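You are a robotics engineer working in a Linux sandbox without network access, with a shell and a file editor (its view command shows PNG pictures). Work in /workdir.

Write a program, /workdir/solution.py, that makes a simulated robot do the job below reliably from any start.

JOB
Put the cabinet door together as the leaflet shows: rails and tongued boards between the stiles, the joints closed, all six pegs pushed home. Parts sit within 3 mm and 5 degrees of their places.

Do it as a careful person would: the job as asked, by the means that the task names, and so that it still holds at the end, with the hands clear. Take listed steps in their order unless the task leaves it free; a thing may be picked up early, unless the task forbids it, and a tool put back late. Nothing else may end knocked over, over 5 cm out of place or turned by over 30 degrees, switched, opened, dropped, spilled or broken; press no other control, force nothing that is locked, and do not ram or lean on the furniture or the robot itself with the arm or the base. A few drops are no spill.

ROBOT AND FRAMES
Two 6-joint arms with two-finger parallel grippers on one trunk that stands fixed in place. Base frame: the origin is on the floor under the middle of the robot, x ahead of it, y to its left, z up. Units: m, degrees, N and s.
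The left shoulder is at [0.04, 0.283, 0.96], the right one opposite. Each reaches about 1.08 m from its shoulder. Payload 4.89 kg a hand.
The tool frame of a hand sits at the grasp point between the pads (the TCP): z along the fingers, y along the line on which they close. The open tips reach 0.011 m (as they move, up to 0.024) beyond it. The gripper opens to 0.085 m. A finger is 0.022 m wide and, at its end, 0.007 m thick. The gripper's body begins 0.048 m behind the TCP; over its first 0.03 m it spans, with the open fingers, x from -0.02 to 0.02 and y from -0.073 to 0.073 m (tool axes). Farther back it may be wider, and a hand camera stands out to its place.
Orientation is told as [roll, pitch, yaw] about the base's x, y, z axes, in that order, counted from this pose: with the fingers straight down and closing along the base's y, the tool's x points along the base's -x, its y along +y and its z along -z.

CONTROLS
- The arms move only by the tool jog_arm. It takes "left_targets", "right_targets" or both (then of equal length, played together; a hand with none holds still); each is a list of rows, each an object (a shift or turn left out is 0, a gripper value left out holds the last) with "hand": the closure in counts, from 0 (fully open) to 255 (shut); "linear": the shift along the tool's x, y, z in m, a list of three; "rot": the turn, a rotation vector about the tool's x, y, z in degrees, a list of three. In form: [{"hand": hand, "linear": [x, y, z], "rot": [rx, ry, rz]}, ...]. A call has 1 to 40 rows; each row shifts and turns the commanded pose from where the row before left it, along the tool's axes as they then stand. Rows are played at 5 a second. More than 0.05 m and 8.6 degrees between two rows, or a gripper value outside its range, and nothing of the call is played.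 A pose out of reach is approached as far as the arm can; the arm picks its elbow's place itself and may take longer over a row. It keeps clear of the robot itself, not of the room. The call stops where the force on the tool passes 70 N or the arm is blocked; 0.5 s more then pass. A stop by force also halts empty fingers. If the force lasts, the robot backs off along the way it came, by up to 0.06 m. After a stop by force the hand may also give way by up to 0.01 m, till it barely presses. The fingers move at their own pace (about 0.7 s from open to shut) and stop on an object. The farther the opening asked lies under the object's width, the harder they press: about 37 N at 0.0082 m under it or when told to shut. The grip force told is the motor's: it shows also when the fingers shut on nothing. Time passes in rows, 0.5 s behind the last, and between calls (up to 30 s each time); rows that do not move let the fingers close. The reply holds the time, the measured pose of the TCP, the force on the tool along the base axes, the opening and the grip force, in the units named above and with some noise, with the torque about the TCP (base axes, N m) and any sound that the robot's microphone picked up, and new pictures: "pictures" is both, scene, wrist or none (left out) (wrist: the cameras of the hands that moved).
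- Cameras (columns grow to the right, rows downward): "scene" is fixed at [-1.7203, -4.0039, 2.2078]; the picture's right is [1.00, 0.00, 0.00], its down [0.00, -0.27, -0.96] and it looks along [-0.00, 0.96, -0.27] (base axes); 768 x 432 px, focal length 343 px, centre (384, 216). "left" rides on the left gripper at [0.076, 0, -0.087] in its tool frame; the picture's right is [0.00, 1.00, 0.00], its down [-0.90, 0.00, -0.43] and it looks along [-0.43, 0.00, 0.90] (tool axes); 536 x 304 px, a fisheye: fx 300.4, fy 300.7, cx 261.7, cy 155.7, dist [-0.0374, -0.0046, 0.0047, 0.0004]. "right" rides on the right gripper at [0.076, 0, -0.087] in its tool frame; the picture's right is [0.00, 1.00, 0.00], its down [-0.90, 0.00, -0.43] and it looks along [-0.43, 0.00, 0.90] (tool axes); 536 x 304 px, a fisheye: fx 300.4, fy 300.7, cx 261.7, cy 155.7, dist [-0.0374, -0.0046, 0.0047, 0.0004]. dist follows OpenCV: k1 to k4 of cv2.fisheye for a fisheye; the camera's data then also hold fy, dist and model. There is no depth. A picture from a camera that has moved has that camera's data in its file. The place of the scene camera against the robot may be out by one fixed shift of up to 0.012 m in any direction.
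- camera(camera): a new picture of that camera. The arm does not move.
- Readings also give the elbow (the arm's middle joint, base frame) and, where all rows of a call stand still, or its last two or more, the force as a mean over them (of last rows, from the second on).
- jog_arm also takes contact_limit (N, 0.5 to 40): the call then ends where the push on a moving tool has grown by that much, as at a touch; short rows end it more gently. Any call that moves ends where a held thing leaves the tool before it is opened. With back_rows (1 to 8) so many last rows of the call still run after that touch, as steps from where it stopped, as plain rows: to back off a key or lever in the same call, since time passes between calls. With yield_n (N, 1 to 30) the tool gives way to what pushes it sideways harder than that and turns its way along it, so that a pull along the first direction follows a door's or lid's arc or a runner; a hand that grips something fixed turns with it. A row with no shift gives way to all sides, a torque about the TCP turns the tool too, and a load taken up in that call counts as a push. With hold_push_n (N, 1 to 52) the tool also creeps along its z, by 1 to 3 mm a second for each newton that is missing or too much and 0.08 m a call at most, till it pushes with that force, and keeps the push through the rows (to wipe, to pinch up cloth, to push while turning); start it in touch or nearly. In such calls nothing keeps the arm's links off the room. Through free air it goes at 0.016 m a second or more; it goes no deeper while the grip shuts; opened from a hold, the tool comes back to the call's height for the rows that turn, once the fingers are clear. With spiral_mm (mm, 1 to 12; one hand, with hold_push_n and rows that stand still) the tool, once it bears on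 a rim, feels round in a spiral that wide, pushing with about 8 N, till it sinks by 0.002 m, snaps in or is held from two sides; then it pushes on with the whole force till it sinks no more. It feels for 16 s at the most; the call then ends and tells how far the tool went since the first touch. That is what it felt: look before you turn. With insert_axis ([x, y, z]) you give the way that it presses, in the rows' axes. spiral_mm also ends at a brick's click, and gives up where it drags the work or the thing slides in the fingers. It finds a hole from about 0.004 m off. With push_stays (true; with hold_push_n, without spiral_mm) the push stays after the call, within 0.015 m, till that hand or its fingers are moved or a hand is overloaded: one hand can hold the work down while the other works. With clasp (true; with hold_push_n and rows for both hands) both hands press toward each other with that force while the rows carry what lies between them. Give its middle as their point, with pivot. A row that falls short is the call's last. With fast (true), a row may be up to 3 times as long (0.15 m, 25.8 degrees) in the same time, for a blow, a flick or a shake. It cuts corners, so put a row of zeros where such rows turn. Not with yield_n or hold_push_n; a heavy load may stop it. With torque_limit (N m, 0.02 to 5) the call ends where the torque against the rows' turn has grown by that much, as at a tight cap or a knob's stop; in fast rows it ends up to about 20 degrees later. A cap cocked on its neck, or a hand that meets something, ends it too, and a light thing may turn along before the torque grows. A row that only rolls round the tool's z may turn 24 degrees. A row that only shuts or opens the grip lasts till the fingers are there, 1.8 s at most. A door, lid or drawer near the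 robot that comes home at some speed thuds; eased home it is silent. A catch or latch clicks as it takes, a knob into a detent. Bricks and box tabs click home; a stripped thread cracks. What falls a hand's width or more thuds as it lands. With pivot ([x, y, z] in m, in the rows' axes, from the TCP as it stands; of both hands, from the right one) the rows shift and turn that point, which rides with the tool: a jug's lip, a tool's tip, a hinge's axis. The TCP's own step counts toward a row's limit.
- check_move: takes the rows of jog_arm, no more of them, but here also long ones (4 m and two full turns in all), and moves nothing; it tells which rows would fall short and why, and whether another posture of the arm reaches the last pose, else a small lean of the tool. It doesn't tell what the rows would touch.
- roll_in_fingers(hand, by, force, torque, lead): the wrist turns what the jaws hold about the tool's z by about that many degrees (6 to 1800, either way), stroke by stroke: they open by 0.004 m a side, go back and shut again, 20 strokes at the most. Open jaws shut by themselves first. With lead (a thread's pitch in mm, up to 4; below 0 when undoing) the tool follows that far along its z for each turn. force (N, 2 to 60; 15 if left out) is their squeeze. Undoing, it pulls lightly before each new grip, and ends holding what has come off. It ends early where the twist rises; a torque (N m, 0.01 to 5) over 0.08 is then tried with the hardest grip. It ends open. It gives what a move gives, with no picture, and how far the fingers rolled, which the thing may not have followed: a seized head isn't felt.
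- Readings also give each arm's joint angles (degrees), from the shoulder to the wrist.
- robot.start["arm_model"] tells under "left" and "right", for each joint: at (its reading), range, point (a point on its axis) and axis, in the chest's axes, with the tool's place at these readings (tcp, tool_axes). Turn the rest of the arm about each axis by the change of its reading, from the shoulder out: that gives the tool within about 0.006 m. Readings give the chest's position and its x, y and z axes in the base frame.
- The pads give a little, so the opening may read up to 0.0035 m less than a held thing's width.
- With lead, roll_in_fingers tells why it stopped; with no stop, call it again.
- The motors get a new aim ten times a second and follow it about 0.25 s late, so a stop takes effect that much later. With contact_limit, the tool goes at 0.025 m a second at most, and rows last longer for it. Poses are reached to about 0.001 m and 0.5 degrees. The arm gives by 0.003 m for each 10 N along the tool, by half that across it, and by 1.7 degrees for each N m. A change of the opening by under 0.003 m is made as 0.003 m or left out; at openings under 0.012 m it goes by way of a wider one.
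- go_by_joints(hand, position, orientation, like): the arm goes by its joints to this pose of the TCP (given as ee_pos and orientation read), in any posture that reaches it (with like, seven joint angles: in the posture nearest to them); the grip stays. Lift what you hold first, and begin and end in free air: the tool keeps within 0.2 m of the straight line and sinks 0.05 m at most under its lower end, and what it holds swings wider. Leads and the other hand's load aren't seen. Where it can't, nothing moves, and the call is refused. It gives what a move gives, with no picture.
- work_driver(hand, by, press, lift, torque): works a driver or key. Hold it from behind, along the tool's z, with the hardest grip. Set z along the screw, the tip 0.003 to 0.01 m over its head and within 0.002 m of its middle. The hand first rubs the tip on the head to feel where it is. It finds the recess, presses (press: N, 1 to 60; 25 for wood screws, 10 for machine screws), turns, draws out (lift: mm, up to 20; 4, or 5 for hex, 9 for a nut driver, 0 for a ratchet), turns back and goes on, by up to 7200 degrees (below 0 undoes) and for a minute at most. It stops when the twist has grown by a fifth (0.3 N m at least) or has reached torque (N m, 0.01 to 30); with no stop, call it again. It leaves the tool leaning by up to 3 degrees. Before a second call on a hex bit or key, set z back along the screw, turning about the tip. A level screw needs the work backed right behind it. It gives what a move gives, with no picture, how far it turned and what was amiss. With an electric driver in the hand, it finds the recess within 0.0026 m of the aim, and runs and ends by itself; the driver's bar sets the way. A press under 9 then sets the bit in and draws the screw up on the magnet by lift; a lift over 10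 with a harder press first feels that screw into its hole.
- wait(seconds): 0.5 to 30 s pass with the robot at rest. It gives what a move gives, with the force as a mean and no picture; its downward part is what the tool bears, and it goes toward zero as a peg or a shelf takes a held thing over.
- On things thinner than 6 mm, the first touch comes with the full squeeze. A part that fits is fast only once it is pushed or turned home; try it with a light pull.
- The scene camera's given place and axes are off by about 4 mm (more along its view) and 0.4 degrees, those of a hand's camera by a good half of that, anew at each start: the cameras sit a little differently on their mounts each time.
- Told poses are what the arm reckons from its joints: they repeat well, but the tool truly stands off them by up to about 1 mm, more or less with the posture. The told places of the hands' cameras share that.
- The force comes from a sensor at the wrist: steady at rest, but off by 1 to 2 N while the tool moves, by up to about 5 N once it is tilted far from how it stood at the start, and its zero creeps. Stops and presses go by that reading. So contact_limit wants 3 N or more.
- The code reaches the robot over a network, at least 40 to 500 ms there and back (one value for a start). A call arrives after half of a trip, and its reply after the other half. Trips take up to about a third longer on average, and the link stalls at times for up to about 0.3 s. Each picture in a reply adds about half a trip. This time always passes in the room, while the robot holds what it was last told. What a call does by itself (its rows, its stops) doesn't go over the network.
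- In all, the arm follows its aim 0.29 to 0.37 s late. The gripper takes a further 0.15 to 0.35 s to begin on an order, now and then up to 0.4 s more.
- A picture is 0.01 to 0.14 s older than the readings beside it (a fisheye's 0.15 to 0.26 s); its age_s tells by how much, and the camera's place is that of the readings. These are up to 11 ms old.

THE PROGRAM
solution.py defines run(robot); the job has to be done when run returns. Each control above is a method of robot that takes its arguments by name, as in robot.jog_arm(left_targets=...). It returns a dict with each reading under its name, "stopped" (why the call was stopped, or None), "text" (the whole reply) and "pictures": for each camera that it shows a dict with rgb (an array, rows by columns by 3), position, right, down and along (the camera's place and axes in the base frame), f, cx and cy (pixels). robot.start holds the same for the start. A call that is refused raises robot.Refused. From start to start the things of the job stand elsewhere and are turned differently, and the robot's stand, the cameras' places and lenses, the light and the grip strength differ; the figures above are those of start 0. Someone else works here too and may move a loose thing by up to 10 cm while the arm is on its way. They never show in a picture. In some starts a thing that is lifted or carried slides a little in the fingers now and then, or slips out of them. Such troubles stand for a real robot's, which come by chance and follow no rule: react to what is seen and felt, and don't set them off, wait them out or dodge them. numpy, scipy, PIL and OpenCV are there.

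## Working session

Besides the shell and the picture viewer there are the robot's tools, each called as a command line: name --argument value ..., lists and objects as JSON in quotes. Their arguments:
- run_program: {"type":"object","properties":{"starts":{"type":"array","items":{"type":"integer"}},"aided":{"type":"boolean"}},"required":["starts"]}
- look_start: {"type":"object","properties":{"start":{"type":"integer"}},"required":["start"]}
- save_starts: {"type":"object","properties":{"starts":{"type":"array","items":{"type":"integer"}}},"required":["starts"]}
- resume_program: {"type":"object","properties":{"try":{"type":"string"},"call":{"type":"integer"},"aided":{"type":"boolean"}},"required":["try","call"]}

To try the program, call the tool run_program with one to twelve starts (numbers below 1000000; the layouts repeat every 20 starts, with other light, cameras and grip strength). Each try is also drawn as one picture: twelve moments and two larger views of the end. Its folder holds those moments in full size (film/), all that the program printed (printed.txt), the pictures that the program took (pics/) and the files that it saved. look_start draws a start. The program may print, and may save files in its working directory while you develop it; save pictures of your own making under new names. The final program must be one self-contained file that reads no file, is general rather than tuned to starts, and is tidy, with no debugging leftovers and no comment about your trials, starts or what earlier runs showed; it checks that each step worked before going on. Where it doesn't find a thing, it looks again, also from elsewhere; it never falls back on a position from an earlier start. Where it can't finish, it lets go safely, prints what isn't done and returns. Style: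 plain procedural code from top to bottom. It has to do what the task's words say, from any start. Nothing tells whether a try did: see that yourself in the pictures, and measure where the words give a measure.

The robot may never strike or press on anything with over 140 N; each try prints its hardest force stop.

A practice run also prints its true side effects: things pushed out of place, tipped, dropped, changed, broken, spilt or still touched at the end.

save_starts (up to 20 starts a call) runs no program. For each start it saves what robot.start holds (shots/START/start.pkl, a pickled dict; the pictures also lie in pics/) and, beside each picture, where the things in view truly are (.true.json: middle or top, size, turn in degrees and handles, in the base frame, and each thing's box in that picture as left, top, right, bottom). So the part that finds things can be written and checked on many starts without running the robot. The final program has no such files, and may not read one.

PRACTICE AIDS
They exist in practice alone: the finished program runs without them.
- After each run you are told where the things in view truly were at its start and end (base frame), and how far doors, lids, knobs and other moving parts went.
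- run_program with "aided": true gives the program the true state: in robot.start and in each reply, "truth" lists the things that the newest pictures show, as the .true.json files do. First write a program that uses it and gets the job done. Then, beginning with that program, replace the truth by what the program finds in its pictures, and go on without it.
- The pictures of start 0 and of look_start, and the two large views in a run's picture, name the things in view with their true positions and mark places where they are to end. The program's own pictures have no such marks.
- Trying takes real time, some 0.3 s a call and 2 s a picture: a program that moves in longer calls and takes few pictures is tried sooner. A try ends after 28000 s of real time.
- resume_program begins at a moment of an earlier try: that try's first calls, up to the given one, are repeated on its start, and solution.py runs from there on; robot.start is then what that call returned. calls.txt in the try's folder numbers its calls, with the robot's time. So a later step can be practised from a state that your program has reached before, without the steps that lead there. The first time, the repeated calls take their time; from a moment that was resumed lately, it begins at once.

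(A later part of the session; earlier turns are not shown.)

View /workdir/dev/m.png

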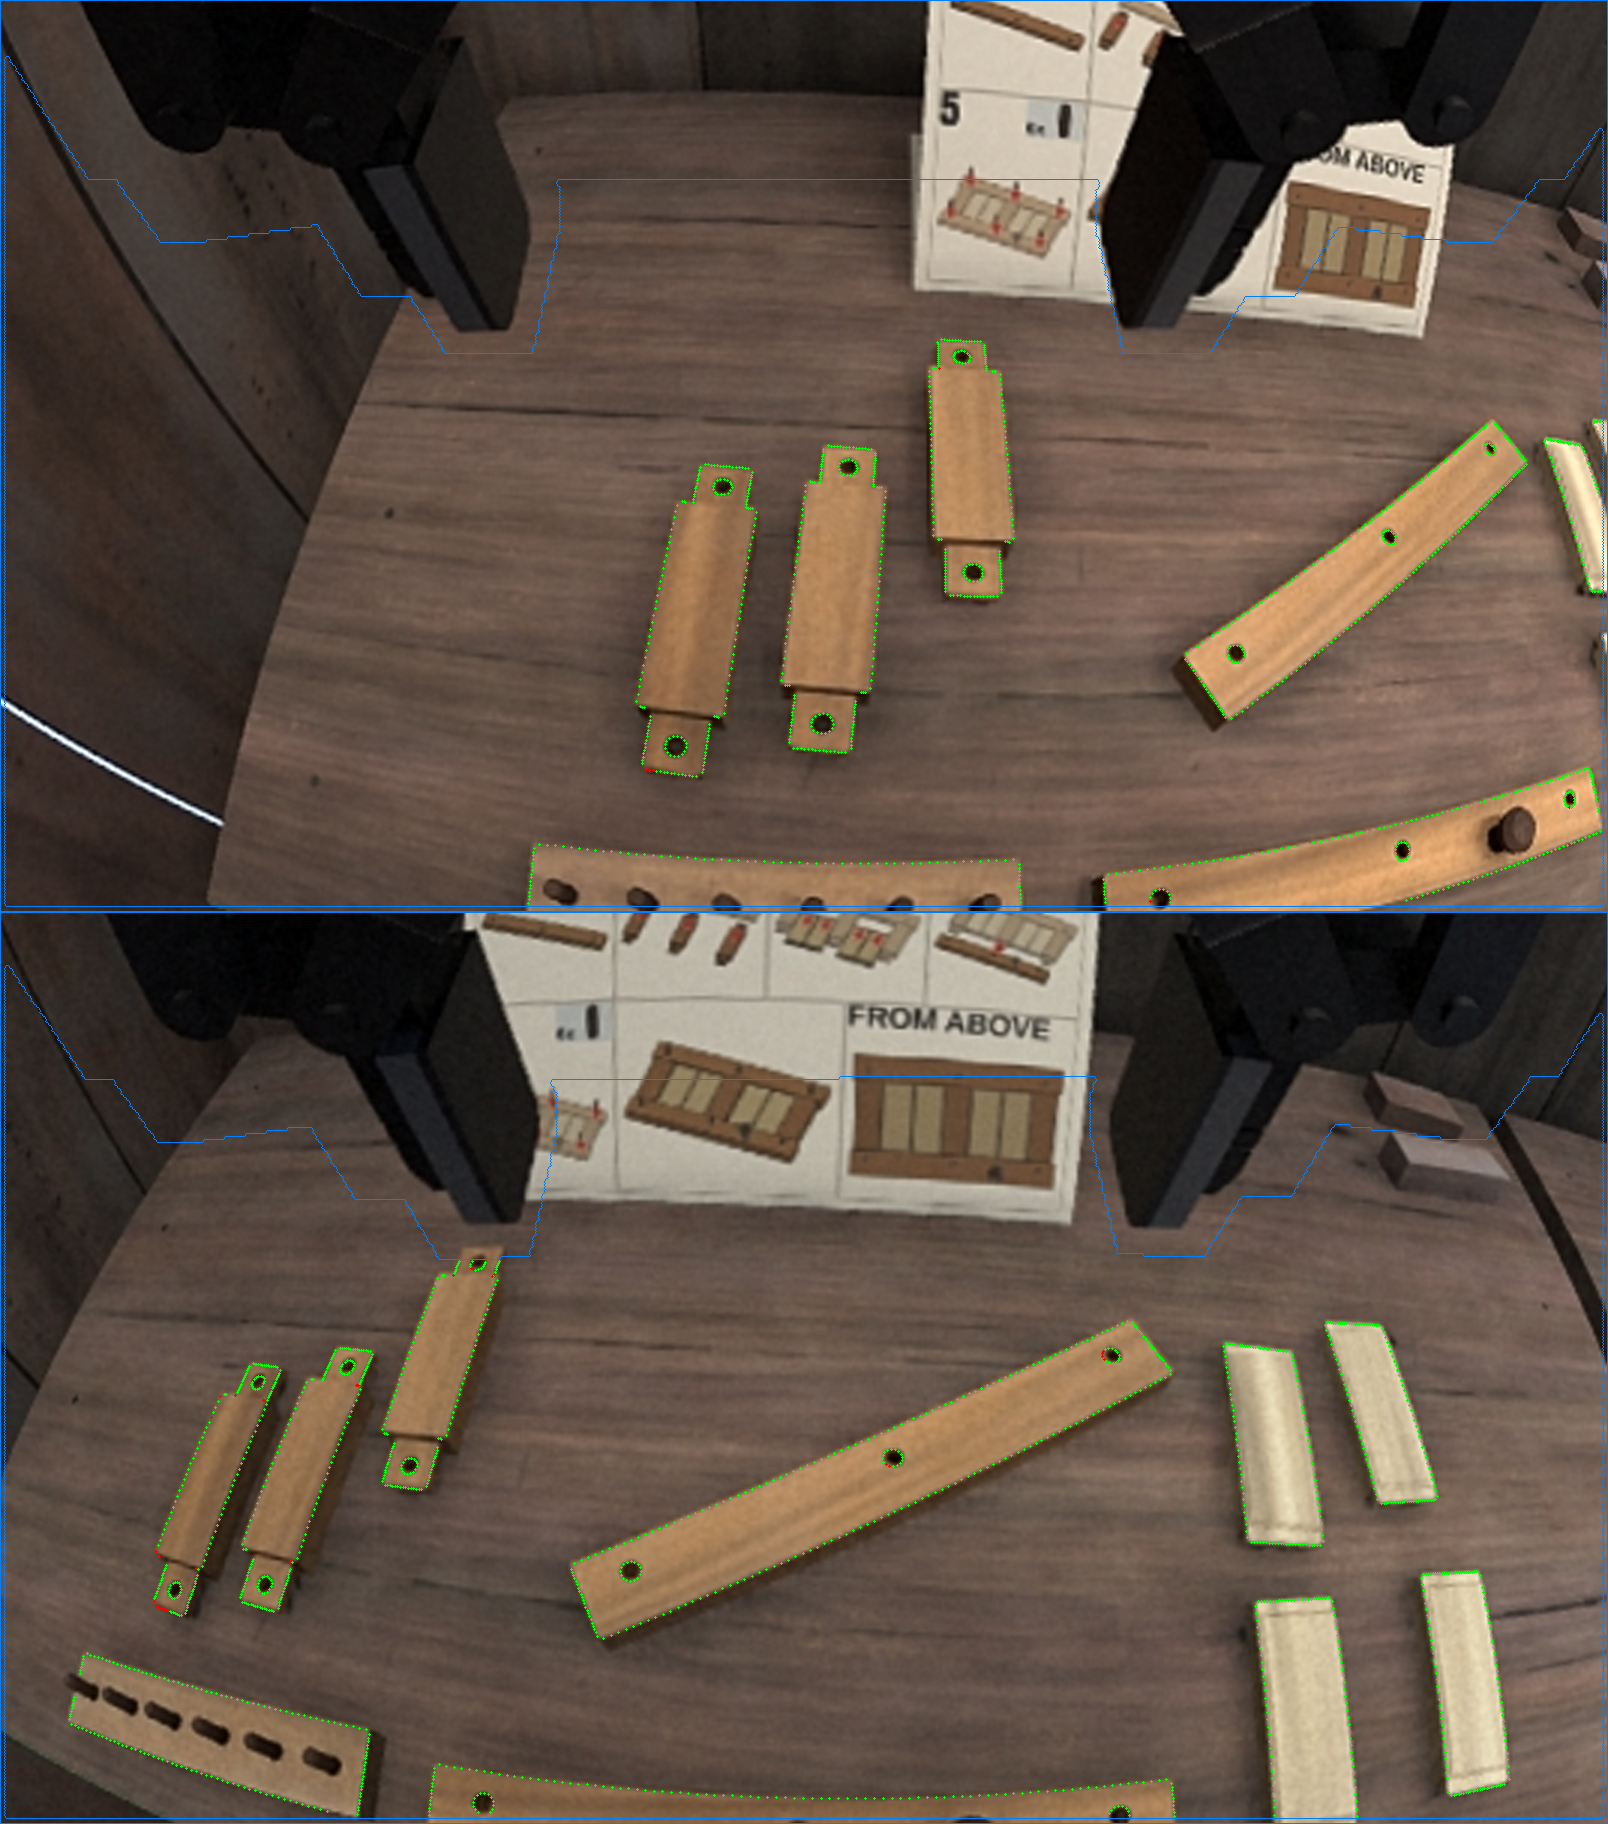

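```bash
cd /workdir && ls -R src dev | head -50 && cat src/00_head.py src/20_vision.py
```

```text
dev:
base0.py
cam0.py
kin.py
lib.py
m.png
m2.png
mont.py
mosaic0.py
scenes0.png
scenes1.png
survey.py
t1.py

src:
00_head.py
20_vision.py
"""Assembles the cabinet door: stile, three rails, four boards, knobbed stile, six pegs.

The hand cameras find the parts by fitting their known outlines to the pictures.
A part's pose is (x, y, yaw) on the bench; its own x runs along its length, and
the groove of a stile faces its own +y. Lengths are in m, yaws of parts in radians.
"""
import itertools
from types import SimpleNamespace

import cv2
import numpy as np
from scipy.ndimage import gaussian_filter1d, map_coordinates
from scipy.spatial.transform import Rotation

UP = np.array([0.0, 0.0, 1.0])
HANDS = ("left", "right")
SIDE = {"left": 1, "right": -1}
OTHER = {"left": "right", "right": "left"}

# Length, width and height of the parts, and their details.
SIZE = {
    "plain stile": (0.352, 0.044, 0.022),
    "knobbed stile": (0.352, 0.044, 0.022),
    "rail": (0.180, 0.044, 0.022),
    "board": (0.136, 0.051, 0.0155),
    "peg block": (0.228, 0.048, 0.020),
}
COUNT = {"plain stile": 1, "knobbed stile": 1, "rail": 3, "board": 4, "peg block": 1}
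JOINTS = (-0.148, 0.0, 0.148)
HOLE_Y, HOLE_RADIUS = 0.006, 0.0053
KNOB = (0.074, -0.003, 0.045)
SHOULDER, TENON_HOLE, TENON_WIDTH, TENON_TOP = 0.060, 0.076, 0.030, 0.0155
SLOTS = (-0.095, -0.057, -0.019, 0.019, 0.057, 0.095)
PEG_LENGTH, PEG_WIDTH, PEG_TOP_IN_BLOCK = 0.036, 0.010, 0.046

# What the program knows at the moment; filled in by run().
S = SimpleNamespace()


class Trouble(Exception):
    """A step did not work out."""


# ---------------------------------------------------------------- geometry

def wrap(angle, period=2 * np.pi):
    return (angle + period / 2) % period - period / 2


def heading(angle):
    return np.array([np.cos(angle), np.sin(angle), 0.0])


def turn(angle):
    c, s = np.cos(angle), np.sin(angle)
    return np.array([[c, -s, 0], [s, c, 0], [0, 0, 1.0]])


def to_world(pose, points):
    """Points of a part, with heights above the bench, in the base frame."""
    return np.asarray(points, float) @ turn(pose[2]).T + [pose[0], pose[1], S.bench]


def to_local(pose, points):
    return (np.asarray(points, float) - [pose[0], pose[1], S.bench]) @ turn(pose[2])


def compose(pose, offset):
    x, y, _ = to_world(pose, [offset[0], offset[1], 0])
    return np.array([x, y, pose[2] + offset[2]])


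def relative(pose, other):
    x, y, _ = to_local(pose, [other[0], other[1], 0])
    return np.array([x, y, wrap(other[2] - pose[2])])


def new_part(kind, pose):
    return SimpleNamespace(kind=kind, pose=np.array(pose, float), fitted=False)


def boxes_of(kind):
    """The solid of a part as boxes (low corner, high corner) in its own frame."""
    length, width, height = SIZE[kind]
    if kind == "rail":
        return [((-SHOULDER, -width / 2, 0), (SHOULDER, width / 2, height)),
                ((-length / 2, -TENON_WIDTH / 2, 0), (length / 2, TENON_WIDTH / 2, TENON_TOP))]
    boxes = [((-length / 2, -width / 2, 0), (length / 2, width / 2, height))]
    if kind == "knobbed stile":
        boxes.append(((KNOB[0] - 0.014, KNOB[1] - 0.014, 0), (KNOB[0] + 0.014, KNOB[1] + 0.014, 0.048)))
    if kind == "peg block":
        boxes += [((x - 0.006, -0.006, 0), (x + 0.006, 0.006, PEG_TOP_IN_BLOCK)) for x in SLOTS]
    return boxes


def holes_of(kind):
    if kind.endswith("stile"):
        return np.array([(x, HOLE_Y, SIZE[kind][2]) for x in JOINTS])
    if kind == "rail":
        return np.array([(x, 0, TENON_TOP) for x in (-TENON_HOLE, TENON_HOLE)])
    if kind == "peg block":
        return np.array([(x, 0, SIZE[kind][2]) for x in SLOTS])
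    return np.zeros((0, 3))


def outline_of(kind):
    """Points on the top edges of a part, and at each the direction from light to dark."""
    length, width, height = SIZE[kind]
    x, y, t = length / 2, width / 2, TENON_WIDTH / 2
    if kind == "rail":
        lines = [((SHOULDER, y), (-SHOULDER, y), height), ((x, -t), (x, t), TENON_TOP),
                 ((x, t), (SHOULDER, t), TENON_TOP), ((SHOULDER, -t), (x, -t), TENON_TOP),
                 ((SHOULDER, t), (SHOULDER, y), height), ((SHOULDER, -y), (SHOULDER, -t), height)]
    else:
        lines = [((x, y), (-x, y), height), ((x, -y), (x, y), height)]
    points, normals = [], []
    for (a, b, z), sign in itertools.product(lines, (1, -1)):
        a, b = sign * np.array(a), sign * np.array(b)
        span = np.linalg.norm(b - a)
        along = (b - a) / span
        for s in np.linspace(0.0025, span - 0.0025, max(2, int(span / (0.004 if span > 0.06 else 0.002)))):
            points.append([*(a + along * s), z])
            normals.append([along[1], -along[0], 0])
    if kind != "peg block":
        for hole, angle in itertools.product(holes_of(kind), np.arange(16) * np.pi / 8):
            points.append(hole + HOLE_RADIUS * heading(angle))
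            normals.append(-heading(angle))
    return np.array(points), np.array(normals)


OUTLINE = {kind: outline_of(kind) for kind in SIZE}


# ---------------------------------------------------------------- cameras

def finger_reach(width):
    """How far the finger tips stand beyond the TCP at an opening."""
    return np.interp(width, [0.018, 0.032, 0.044, 0.052, 0.068, 0.085], [0.024, 0.0233, 0.0219, 0.0206, 0.0168, 0.011])


def gripper_boxes(width):
    """Fingers and links as boxes in the tool frame."""
    tip, half = finger_reach(width), width / 2
    boxes = [((-0.02, -half - 0.032, -0.078), (0.02, half + 0.032, tip - 0.052))]
    for low, high in (((-0.011, half, tip - 0.015), (0.011, half + 0.008, tip)),
                      ((-0.011, half, tip - 0.038), (0.011, half + 0.015, tip - 0.015)),
                      ((-0.018, half - 0.006, tip - 0.06), (0.018, half + 0.031, tip - 0.038))):
        boxes += [(low, high), ((low[0], -high[1], low[2]), (high[0], -low[1], high[2]))]
    return boxes


def box_corners(box):
    return np.array(list(itertools.product(*zip(*box))))


def make_view(picture, hand, position, axes, width):
    """A hand camera's picture with all that the fitting needs."""
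    rgb = picture["rgb"].astype(np.float32)
    u, _, v = np.linalg.svd([picture["right"], picture["down"], picture["along"]])
    view = SimpleNamespace(hand=hand, rgb=rgb, light=cv2.GaussianBlur(0.6 * rgb[..., 0] + 0.4 * rgb[..., 1], (0, 0), 0.6),
                           told_position=np.array(picture["position"]), told_axes=u @ v, dist=picture["dist"],
                           focal=np.array([picture["f"], picture["fy"]]), centre=np.array([picture["cx"], picture["cy"]]))
    correct_view(view)
    hidden = np.zeros(rgb.shape[:2], np.uint8)
    for box in gripper_boxes(width):
        pixels = project(view, box_corners(box) @ axes.T + position)
        cv2.fillConvexPoly(hidden, cv2.convexHull(np.round(pixels).astype(np.int32)), 1)
    view.clear = 1 - cv2.dilate(hidden, np.ones((13, 13), np.uint8))
    view.clear[:2] = view.clear[-2:] = view.clear[:, :2] = view.clear[:, -2:] = 0
    return view


def correct_view(view):
    """Applies the measured error of the camera's mount: a shift and a turn in its own axes."""
    mount = S.mount[view.hand]
    view.position = view.told_position + mount[:3] @ view.told_axes
    view.axes = Rotation.from_rotvec(mount[3:]).as_matrix().T @ view.told_axes


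def project(view, points):
    local = (points - view.position) @ view.axes.T
    radius = np.hypot(local[..., 0], local[..., 1]) + 1e-12
    angle = np.minimum(np.arctan2(radius, local[..., 2]), 1.5)
    k, square = view.dist, angle ** 2
    bent = angle * (1 + square * (k[0] + square * (k[1] + square * (k[2] + square * k[3]))))
    return local[..., :2] * (bent / radius)[..., None] * view.focal + view.centre


def sample(image, pixels, order=1):
    return map_coordinates(image, [pixels[..., 1], pixels[..., 0]], order=order, mode="nearest")


def in_sight(view, points, parts=()):
    """Which points are in the picture and hidden neither by the fingers nor by these parts."""
    seen = sample(view.clear, project(view, points), 0) > 0
    for part in parts:
        start = to_local(part.pose, points)
        ray = to_local(part.pose, view.position) - start
        ray[np.abs(ray) < 1e-9] = 1e-9
        for low, high in boxes_of(part.kind):
            a, b = (np.array(low) - start) / ray, (np.array(high) - start) / ray
            enter, leave = np.minimum(a, b).max(-1), np.maximum(a, b).min(-1)
            seen &= (leave < np.maximum(enter, 0.004)) | (enter > 1)
    return seen


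def find_edges(view, part, reach, parts):
    """Looks for the part's edges within reach of where its pose puts them.

    Gives the outline points that are in sight, how far each edge is off (pixels),
    how that changes as the point moves, and whether an edge was found at all.
    """
    local, normals = OUTLINE[part.kind]
    points, normals = to_world(part.pose, local), normals @ turn(part.pose[2]).T
    near = [p for p in parts if p is not part and np.linalg.norm(p.pose[:2] - part.pose[:2]) < 0.4] + [part]
    keep = in_sight(view, points + 0.0003 * UP, near) & in_sight(view, points + 0.003 * normals + 0.0003 * UP, near[:-1])
    keep &= in_sight(view, points - 0.003 * normals + 0.0003 * UP, near)
    points, normals = points[keep], normals[keep]
    pixels = project(view, points)
    slopes = np.stack([(project(view, points + 1e-5 * axis) - pixels) / 1e-5 for axis in np.eye(3)], -1)
    along = np.einsum("nij,nj->ni", slopes, np.cross(UP, normals))
    across = along[:, ::-1] * [1, -1] / np.linalg.norm(along, axis=1, keepdims=True)
    scale = np.einsum("ni,nij,nj->n", across, slopes, normals)
    across *= np.sign(scale)[:, None]
    limit = np.clip(np.abs(scale) * reach, 1.5, 14)
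    steps = np.arange(-34, 35) * 0.5
    profiles = sample(view.light, pixels[:, None] + steps[:, None] * across[:, None])
    falls = -gaussian_filter1d(profiles, 1.2, axis=1, order=1) * 2
    peaks = (falls >= np.roll(falls, 1, 1)) & (falls > np.roll(falls, -1, 1)) & (np.abs(steps) <= limit[:, None])
    best = np.argmax(falls * peaks * (1 - 0.5 * (steps / limit[:, None]) ** 2), axis=1).clip(1, len(steps) - 2)
    rows = np.arange(len(points))
    before, peak, after = (falls[rows, best + i] for i in (-1, 0, 1))
    offsets = steps[best] + 0.25 * (before - after) / np.minimum(before - 2 * peak + after, -1e-6)
    found = peaks[rows, best] & (peak > 0.045 * profiles[rows, best] + 1)
    return points, offsets, np.einsum("ni,nij->nj", across, slopes), found


def fit(views, parts, reaches, others=(), calibrate=False):
    """Moves the parts' poses onto the edges in the pictures, and returns for each part
    the share of its visible outline that lies on an edge, and how much of it was in sight.

    With calibrate, the camera mounts and the bench's height are fitted as well.
    """
    size = 3 * len(parts) + 13
    for reach in reaches:
        blocks, hits, seen = [], np.zeros(len(parts)), np.zeros(len(parts))
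        for view, (i, part) in itertools.product(views, enumerate(parts)):
            points, offsets, slopes, found = find_edges(view, part, reach, [*parts, *others])
            hits[i] += np.sum(found & (np.abs(offsets) < 1.0))
            seen[i] += len(points)
            points, offsets, slopes = points[found], offsets[found], slopes[found]
            rows = np.zeros((len(points), size))
            rows[:, 3 * i:3 * i + 2] = slopes[:, :2]
            rows[:, 3 * i + 2] = np.cross(points - [*part.pose[:2], 0], slopes)[:, 2]
            if calibrate:
                k = size - 13 + 6 * HANDS.index(view.hand)
                rows[:, k:k + 3] = -slopes @ view.axes.T
                rows[:, k + 3:k + 6] = -np.cross(points - view.position, slopes) @ view.axes.T
                rows[:, -1] = slopes[:, 2]
            blocks.append((rows, offsets))
        rows, offsets = (np.concatenate(b) for b in zip(*blocks))
        stiffness = np.concatenate([np.tile([1e5, 1e5, 1e3], len(parts)), np.tile([1e6] * 3 + [1e6] * 3, 2), [1e4]])
        pull = np.zeros(size)
        if calibrate:
            pull[-13:-1] = -np.concatenate([S.mount[hand] for hand in HANDS])
        step = np.zeros(size)
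        for spread in np.geomspace(max(reach * 700, 0.4), 0.4, 5):
            weighted = rows.T / (1 + ((offsets - rows @ step) / spread) ** 2)
            step = np.linalg.solve(weighted @ rows + np.diag(stiffness), weighted @ offsets + stiffness * pull)
        for i, part in enumerate(parts):
            part.pose = part.pose + step[3 * i:3 * i + 3]
        if calibrate:
            S.bench += step[-1]
            for hand, change in zip(HANDS, step[-13:-1].reshape(2, 6)):
                S.mount[hand] = S.mount[hand] + change
            for view in views:
                correct_view(view)
    return hits / np.maximum(seen, 1), seen / [len(OUTLINE[part.kind][0]) for part in parts]


def colour_at(views, points, parts=()):
    """The colour at each point from the nearest view that shows it, or NaN."""
    colours, nearest = np.full((len(points), 3), np.nan), np.full(len(points), np.inf)
    for view in views:
        distance = np.where(in_sight(view, points, parts), np.linalg.norm(points - view.position, axis=1), np.inf)
        better = distance < nearest
        pixels = project(view, points[better])
        colours[better] = np.stack([sample(view.rgb[..., c], pixels) for c in range(3)], -1) + 1
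        nearest[better] = distance[better]
    return colours


def darkness(views, pose, spots, parts=()):
    """How much darker the spots of a part are than its top 15 mm beside them (0 to 1), or NaN."""
    spots = np.array(spots, float).reshape(-1, 3)
    beside = np.array([spots + [x, 0, 0] for x in (-0.0105, 0.0105)])
    result = np.full(len(spots), np.nan)
    for view in sorted(views, key=lambda v: -np.linalg.norm(v.position[:2] - pose[:2])):
        points = to_world(pose, np.concatenate([spots[None], beside]))
        light = sample(view.light, project(view, points)) + 1
        result = np.where(in_sight(view, points, parts).all(0), 1 - light[0] / light[1:].max(0), result)
    return result


def plane_grid(centre, half, step, height):
    ticks = np.arange(-half, half, step)
    return np.stack(np.broadcast_arrays(centre[0] + ticks[None], centre[1] + ticks[:, None], S.bench + height), -1)


def rectified(view, image, grid):
    """A picture laid onto a level grid, and where it has something to show."""
    u, v = np.moveaxis(project(view, grid).astype(np.float32), -1, 0)
    clear = cv2.remap(view.clear, u, v, cv2.INTER_NEAREST)
    distance = np.linalg.norm(grid - view.position, axis=-1)
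    weight = cv2.erode(clear, np.ones((5, 5), np.uint8)) * ((view.position[2] - grid[..., 2]) / distance ** 2) ** 4
    return cv2.remap(image, u, v, cv2.INTER_LINEAR, borderMode=cv2.BORDER_REPLICATE), weight.astype(np.float32)


def likely_poses(views, kind, centre, radius, count):
    """The poses around a place where the outline of a kind of part best matches the pictures."""
    step, length = 0.0025, SIZE[kind][0]
    grid = plane_grid(centre, radius + length / 2, step, SIZE[kind][2] - 0.002)
    slopes, total = np.zeros((2, *grid.shape[:2]), np.float32), np.zeros(grid.shape[:2], np.float32)
    for view in views:
        image, weight = rectified(view, np.log(view.light + 10), grid)
        slope = np.array(np.gradient(cv2.GaussianBlur(image, (0, 0), 0.8))[::-1])
        slopes += weight * slope / np.sqrt((slope ** 2).sum(0) + 0.06 ** 2)
        total += weight
    slopes = [cv2.GaussianBlur(s / (total + 1e-9), (0, 0), 0.7) for s in slopes]
    points, normals = OUTLINE[kind]
    half = int(length / 2 / step) + 4
    score, best_yaw = np.full(total.shape, -1, np.float32), np.zeros(total.shape)
    for yaw in np.linspace(0, np.pi, int(length / 0.004), endpoint=False):
        cells = np.round(points @ turn(yaw).T / step).astype(int) + half
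        match = 0
        for axis, slope in enumerate(slopes):
            kernel = np.zeros((2 * half + 1, 2 * half + 1), np.float32)
            np.add.at(kernel, (cells[:, 1], cells[:, 0]), -(normals @ turn(yaw).T)[:, axis] / len(points))
            match = match + cv2.filter2D(slope, -1, kernel, borderType=cv2.BORDER_CONSTANT)
        best_yaw[match > score] = yaw
        score = np.maximum(score, match)
    score[np.linalg.norm(grid[..., :2] - centre[:2], axis=-1) > radius] = -1
    poses = []
    while len(poses) < count and score.max() > 0.2:
        cell = np.unravel_index(score.argmax(), score.shape)
        poses.append(np.array([*grid[cell][:2], best_yaw[cell]]))
        score[np.linalg.norm(grid[..., :2] - grid[cell][:2], axis=-1) < 0.02] = -1
    return poses
```

```bash
cd /workdir && cat dev/lib.py dev/t1.py dev/kin.py dev/base0.py dev/mont.py; ls runs; cat solution.py | tail -60
```

```text
import glob,sys,pickle,time
import numpy as np
src=''.join(open(f).read() for f in sorted(glob.glob('/workdir/src/*.py')))
exec(compile(src,'all','exec'),globals())
def reset():
    S.bench=0.74; S.mount={h:np.zeros(6) for h in HANDS}
def truth_part(t):
    k={'plain door stile':'plain stile','knobbed door stile':'knobbed stile','door rail':'rail','tongued board':'board','peg block':'peg block'}.get(t['name'])
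    if not k: return None
    yaw=t['yaw']+{'plain stile':180,'rail':90,'board':90}.get(k,0)
    return new_part(k,[*t['centre'][:2],wrap(np.radians(yaw))])
def draw(view,parts,sc=2,reach=0.002):
    im=cv2.resize(view.rgb.astype(np.uint8)[...,::-1].copy(),None,fx=sc,fy=sc,interpolation=cv2.INTER_CUBIC)
    cs,_=cv2.findContours(cv2.resize(1-view.clear,None,fx=sc,fy=sc),cv2.RETR_LIST,cv2.CHAIN_APPROX_NONE); cv2.drawContours(im,cs,-1,(255,128,0),1)
    for p in parts:
        pts,off,sl,f=find_edges(view,p,reach,parts)
        for q,o,ff in zip(project(view,pts),off,f):
            cv2.circle(im,tuple(np.round((q+0.5)*sc-0.5).astype(int).tolist()),1,(0,255,0) if ff and abs(o)<1 else (0,0,255),-1)
    return im[::-1,::-1].copy()
import sys; sys.path.insert(0,'dev')
from lib import *
np.set_printoptions(precision=3,suppress=True,linewidth=200)
for s in (0,8,18,5):
    reset()
    raw,truth=pickle.load(open(f'runs/008_start{s}/survey.pkl','rb'))
    views=[make_view(c,c['hand'],*c['tool'],0.085) for c in raw]
    tp=[p for p in map(truth_part,truth) if p]
    parts=[new_part(p.kind,p.pose) for p in tp]
    t=time.time()
    q=fit(views,parts,[0.006,0.004,0.003,0.002,0.002],calibrate=True)
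    print(s,time.time()-t,q,S.bench,{h:(m[:3]*1000,np.degrees(m[3:])) for h,m in S.mount.items()})
    print(np.array([(a.pose-b.pose)*[1000,1000,57.3] for a,b in zip(parts,tp)]).T)
    if s==0: cv2.imwrite('dev/m.png',np.vstack([draw(views[1],parts,3),draw(views[5],parts,3)]))
    if s in(0,18):
      for kind in ['plain stile','rail','board','peg block']:
        t=time.time(); ps=likely_poses(views,kind,np.mean([p.pose for p in tp],0),0.6,8)
        print(kind,round(time.time()-t,1),[(lambda p:(p.kind[:5],int(1000*np.linalg.norm(p.pose[:2]-q[:2])),int(np.degrees(wrap(p.pose[2]-q[2],np.pi)))))(min(tp,key=lambda p:np.linalg.norm(p.pose[:2]-q[:2]))) for q in ps])
import numpy as np
from scipy.spatial.transform import Rotation as Rot
UP=np.array([0,0,1.])
SIDE={'left':1,'right':-1}
def orient(yaw,lean=(0,0)):
    """yaw deg; lean = horizontal vector (deg) toward which the fingers point"""
    return (Rot.from_rotvec([lean[1],-lean[0],0],degrees=True)*Rot.from_euler('z',yaw,degrees=True)).as_matrix()@np.diag([-1.,1,-1])
def ik(hand,p,R):
    s=SIDE[hand]; base=np.array([0.06,0.42*s,0.96]); z=R[:,2]
    w=p-0.242*z-base
    r=np.hypot(w[0],w[1])
    phi=np.arctan2(w[1],w[0])+s*np.arcsin(0.134/r)
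    e=np.array([np.cos(phi),np.sin(phi),0]); n=np.array([-e[1],e[0],0])
    a5=np.cross(z,n); a5/=np.linalg.norm(a5)
    w1=w-0.1*a5
    d=np.hypot(w1@e,w1[2])
    q6=np.degrees(np.arctan2(a5@R[:,1],-a5@R[:,0]))
    return d,np.degrees(phi),q6,w1[2]+0.96
if __name__=='__main__':
    R0=np.diag([-1.,1,-1])
    ro=lambda o:Rot.from_euler('xyz',o,degrees=True).as_matrix()@R0
    for h,p,o,q in [('left',[0.5164,0.2201,1.02],[0.1,-0.1,0],[8.1,1,0,107.3,108.3,90.1,8.2]),('right',[0.5392,-0.1526,1.0683],[0,0,-0.1],[15.0,6.3,0,94.3,100.7,90,15.1]),('right',[0.6998,-0.0998,1.0001],[0.3,-35.1,-0.3],[19.5,22.7,0,99.6,155.9,100.9,16.4])]:
        print(ik(h,np.array(p),ro(o)),q,np.sqrt(.425**2+.392**2+2*.425*.392*np.cos(np.radians(q[3]))))
    print(orient(0,(30,0))[:,2],orient(0,(0,30))[:,2])
import numpy as np, pickle, cv2
from scipy.spatial.transform import Rotation as Rot
R0=np.diag([-1.,1,-1])
S={}
def rot_of(o): return Rot.from_euler('xyz',o,degrees=True).as_matrix()@R0
def pose(h): return np.array(S['r'][h+'_ee_pos']),rot_of(S['r'][h+'_orientation'])
def rows_to(p,R,p1,R1,step=0.04,astep=8,hand=None):
    rv=Rot.from_matrix(R.T@R1).as_rotvec(degrees=True)
    n=max(1,int(np.ceil(max(np.linalg.norm(p1-p)/step,np.linalg.norm(rv)/astep))))
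    rows=[];Rc=R
    for i in range(n):
        row={'linear':(Rc.T@(p1-p)/n).tolist(),'rot':(rv/n).tolist()}
        if hand is not None: row['hand']=hand
        rows.append(row); Rc=Rc@Rot.from_rotvec(rv/n,degrees=True).as_matrix()
    return rows
def go(robot,h,p1,o,step=0.04,hand=None,**k):
    p,R=pose(h)
    R1=rot_of(o) if np.ndim(o)==1 else o
    rows=rows_to(p,R,np.array(p1,float),R1,step,hand=hand)
    for i in range(0,len(rows),40):
        S['r']=robot.jog_arm(**{h+'_targets':rows[i:i+40]},**k)
    r=S['r']
    print(h,'->',np.round(p1,4),'got',r[h+'_ee_pos'],r[h+'_orientation'],r[h+'_contact_force'],r[h+'_gripper_width'],r['stopped'],r['time'])
    return r
def snap(robot,h,name):
    r=robot.camera(camera=h)
    pickle.dump({k:v for k,v in r.items()},open(name+'.pkl','wb'))
    return r
def aim(target,dist,pitch,yaw,roll=0):
    R=rot_of([roll,pitch,yaw])
    along=R@np.array([-0.43,0,0.903]); cam=np.array(target)-along*dist
    return cam-R@np.array([0.076,0,-0.087]),R
def show(r,h,tag):
    S['r']=r
    o='left' if h=='right' else 'right'
    print(tag,r['time'],r[h+'_ee_pos'],r[h+'_orientation'],r[h+'_contact_force'],r[h+'_gripper_width'],'| o',r[o+'_ee_pos'],r[o+'_contact_force'],(r['stopped'] or '')[:60], [l[:200] for l in r['text'].split('\n') if not l.startswith(('time','left_','right_','chest','right joints','left joints','stopped','head'))])
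def tr(robot,tag,names=('stile','rail'),near=None):
    r=robot.camera(camera='scene')
    print(tag,[(t['name'][:6],t['centre'],t['yaw'],t['tilt']) for t in (r['truth']['things'] if isinstance(r['truth'],dict) else r['truth']) if any(n in t['name'] for n in names) and (near is None or np.hypot(t['centre'][0]-near[0],t['centre'][1]-near[1])<0.2)])
import sys, cv2, numpy as np
# usage: mont.py out cols scale rot files...
out,cols,sc,rot=sys.argv[1],int(sys.argv[2]),float(sys.argv[3]),int(sys.argv[4])
ims=[]
for f in sys.argv[5:]:
    im=cv2.imread(f)
    if rot: im=im[::-1,::-1].copy()
    im=cv2.resize(im,None,fx=sc,fy=sc,interpolation=cv2.INTER_CUBIC if sc>1 else cv2.INTER_AREA)
    cv2.putText(im,f.split('/')[-1],(3,14),0,0.45,(0,255,255),1)
    ims.append(im)
h=max(i.shape[0] for i in ims); w=max(i.shape[1] for i in ims)
rows=(len(ims)+cols-1)//cols
o=np.zeros((h*rows,w*cols,3),np.uint8)
for k,im in enumerate(ims): o[(k//cols)*h:(k//cols)*h+im.shape[0],(k%cols)*w:(k%cols)*w+im.shape[1]]=im
cv2.imwrite(out,o)
002_start1
003_start0
004_start0
005_start10
006_start10
007_start10
008_start0
008_start18
008_start5
008_start8
009_start18
    r=S['r']
    print(h,'->',np.round(p1,4),'got',r[h+'_ee_pos'],r[h+'_orientation'],r[h+'_contact_force'],r[h+'_gripper_width'],r['stopped'],r['time'])
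    return r
def snap(robot,h,name):
    r=robot.camera(camera=h)
    pickle.dump({k:v for k,v in r.items()},open(name+'.pkl','wb'))
    return r
def aim(target,dist,pitch,yaw,roll=0):
    R=rot_of([roll,pitch,yaw])
    along=R@np.array([-0.43,0,0.903]); cam=np.array(target)-along*dist
    return cam-R@np.array([0.076,0,-0.087]),R
def show(r,h,tag):
    S['r']=r
    o='left' if h=='right' else 'right'
    print(tag,r['time'],r[h+'_ee_pos'],r[h+'_orientation'],r[h+'_contact_force'],r[h+'_gripper_width'],'| o',r[o+'_ee_pos'],r[o+'_contact_force'],(r['stopped'] or '')[:60], [l[:200] for l in r['text'].split('\n') if not l.startswith(('time','left_','right_','chest','right joints','left joints','stopped','head'))])
def tr(robot,tag,names=('stile','rail'),near=None):
    r=robot.camera(camera='scene')
    print(tag,[(t['name'][:6],t['centre'],t['yaw'],t['tilt']) for t in (r['truth']['things'] if isinstance(r['truth'],dict) else r['truth']) if any(n in t['name'] for n in names) and (near is None or np.hypot(t['centre'][0]-near[0],t['centre'][1]-near[1])<0.2)])
import numpy as np
from scipy.spatial.transform import Rotation as Rot
UP=np.array([0,0,1.])
SIDE={'left':1,'right':-1}
def orient(yaw,lean=(0,0)):
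    """yaw deg; lean = horizontal vector (deg) toward which the fingers point"""
    return (Rot.from_rotvec([lean[1],-lean[0],0],degrees=True)*Rot.from_euler('z',yaw,degrees=True)).as_matrix()@np.diag([-1.,1,-1])
def ik(hand,p,R):
    s=SIDE[hand]; base=np.array([0.06,0.42*s,0.96]); z=R[:,2]
    w=p-0.242*z-base
    r=np.hypot(w[0],w[1])
    phi=np.arctan2(w[1],w[0])+s*np.arcsin(0.134/r)
    e=np.array([np.cos(phi),np.sin(phi),0]); n=np.array([-e[1],e[0],0])
    a5=np.cross(z,n); a5/=np.linalg.norm(a5)
    w1=w-0.1*a5
    d=np.hypot(w1@e,w1[2])
    q6=np.degrees(np.arctan2(a5@R[:,1],-a5@R[:,0]))
    return d,np.degrees(phi),q6,w1[2]+0.96
def run(robot):
    S['r']=robot.start
    def chk(h,p1,R1):
        p,R=pose(h); rows=rows_to(p,R,np.array(p1),R1,step=1,astep=400)
        print(h,np.round(p1,2),robot.check_move(**{h+'_targets':rows})['text'][:260])
    for p in [(0.42,0.22,1.1),(0.49,0.31,1.1),(0.55,0.3,0.9),(0.5,0.3,0.9)]:
        chk('right',p,orient(45))
    for p in [(0.62,0.25,0.78),(0.52,0.35,0.78),(0.41,0.46,0.78)]:
        chk('right',p,orient(45,(20,20)))
    h='left'
    def tb(tag):
        r=robot.camera(camera='left'); print(tag,[(t['centre'],t['yaw'],t['tilt']) for t in (r['truth']['things'] if isinstance(r['truth'],dict) else r['truth']) if 'board' in t['name'] and t['centre'][1]>0.25])
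    go(robot,'right',[0.6,-0.2,1.05],[0,0,0])
    go(robot,h,[0.6,0.5,1.05],[0,0,0],hand=255)
    R=orient(-90,(42,-8))
    tip=np.array([1.072,0.315,0.758]); p=tip-R[:,2]*0.024+UP*0.008
    print(ik(h,p,R))
    r=go(robot,h,p+[-0.03,0,0.05],R); r=go(robot,h,p+[0,0,0.01],R);show(r,h,'over'); tb('a')
    r=go(robot,h,p-[0,0,0.02],R,step=0.004,contact_limit=6); show(r,h,'touch')
    p=pose(h)[0]
    r=go(robot,h,p-[0,0,0.001],R); show(r,h,'press')
    for i in range(4):
        r=go(robot,h,p-[0.025*(i+1),0,0.001],R,step=0.008); tb('b')
    go(robot,h,pose(h)[0]+[0,0,0.06],R)
```

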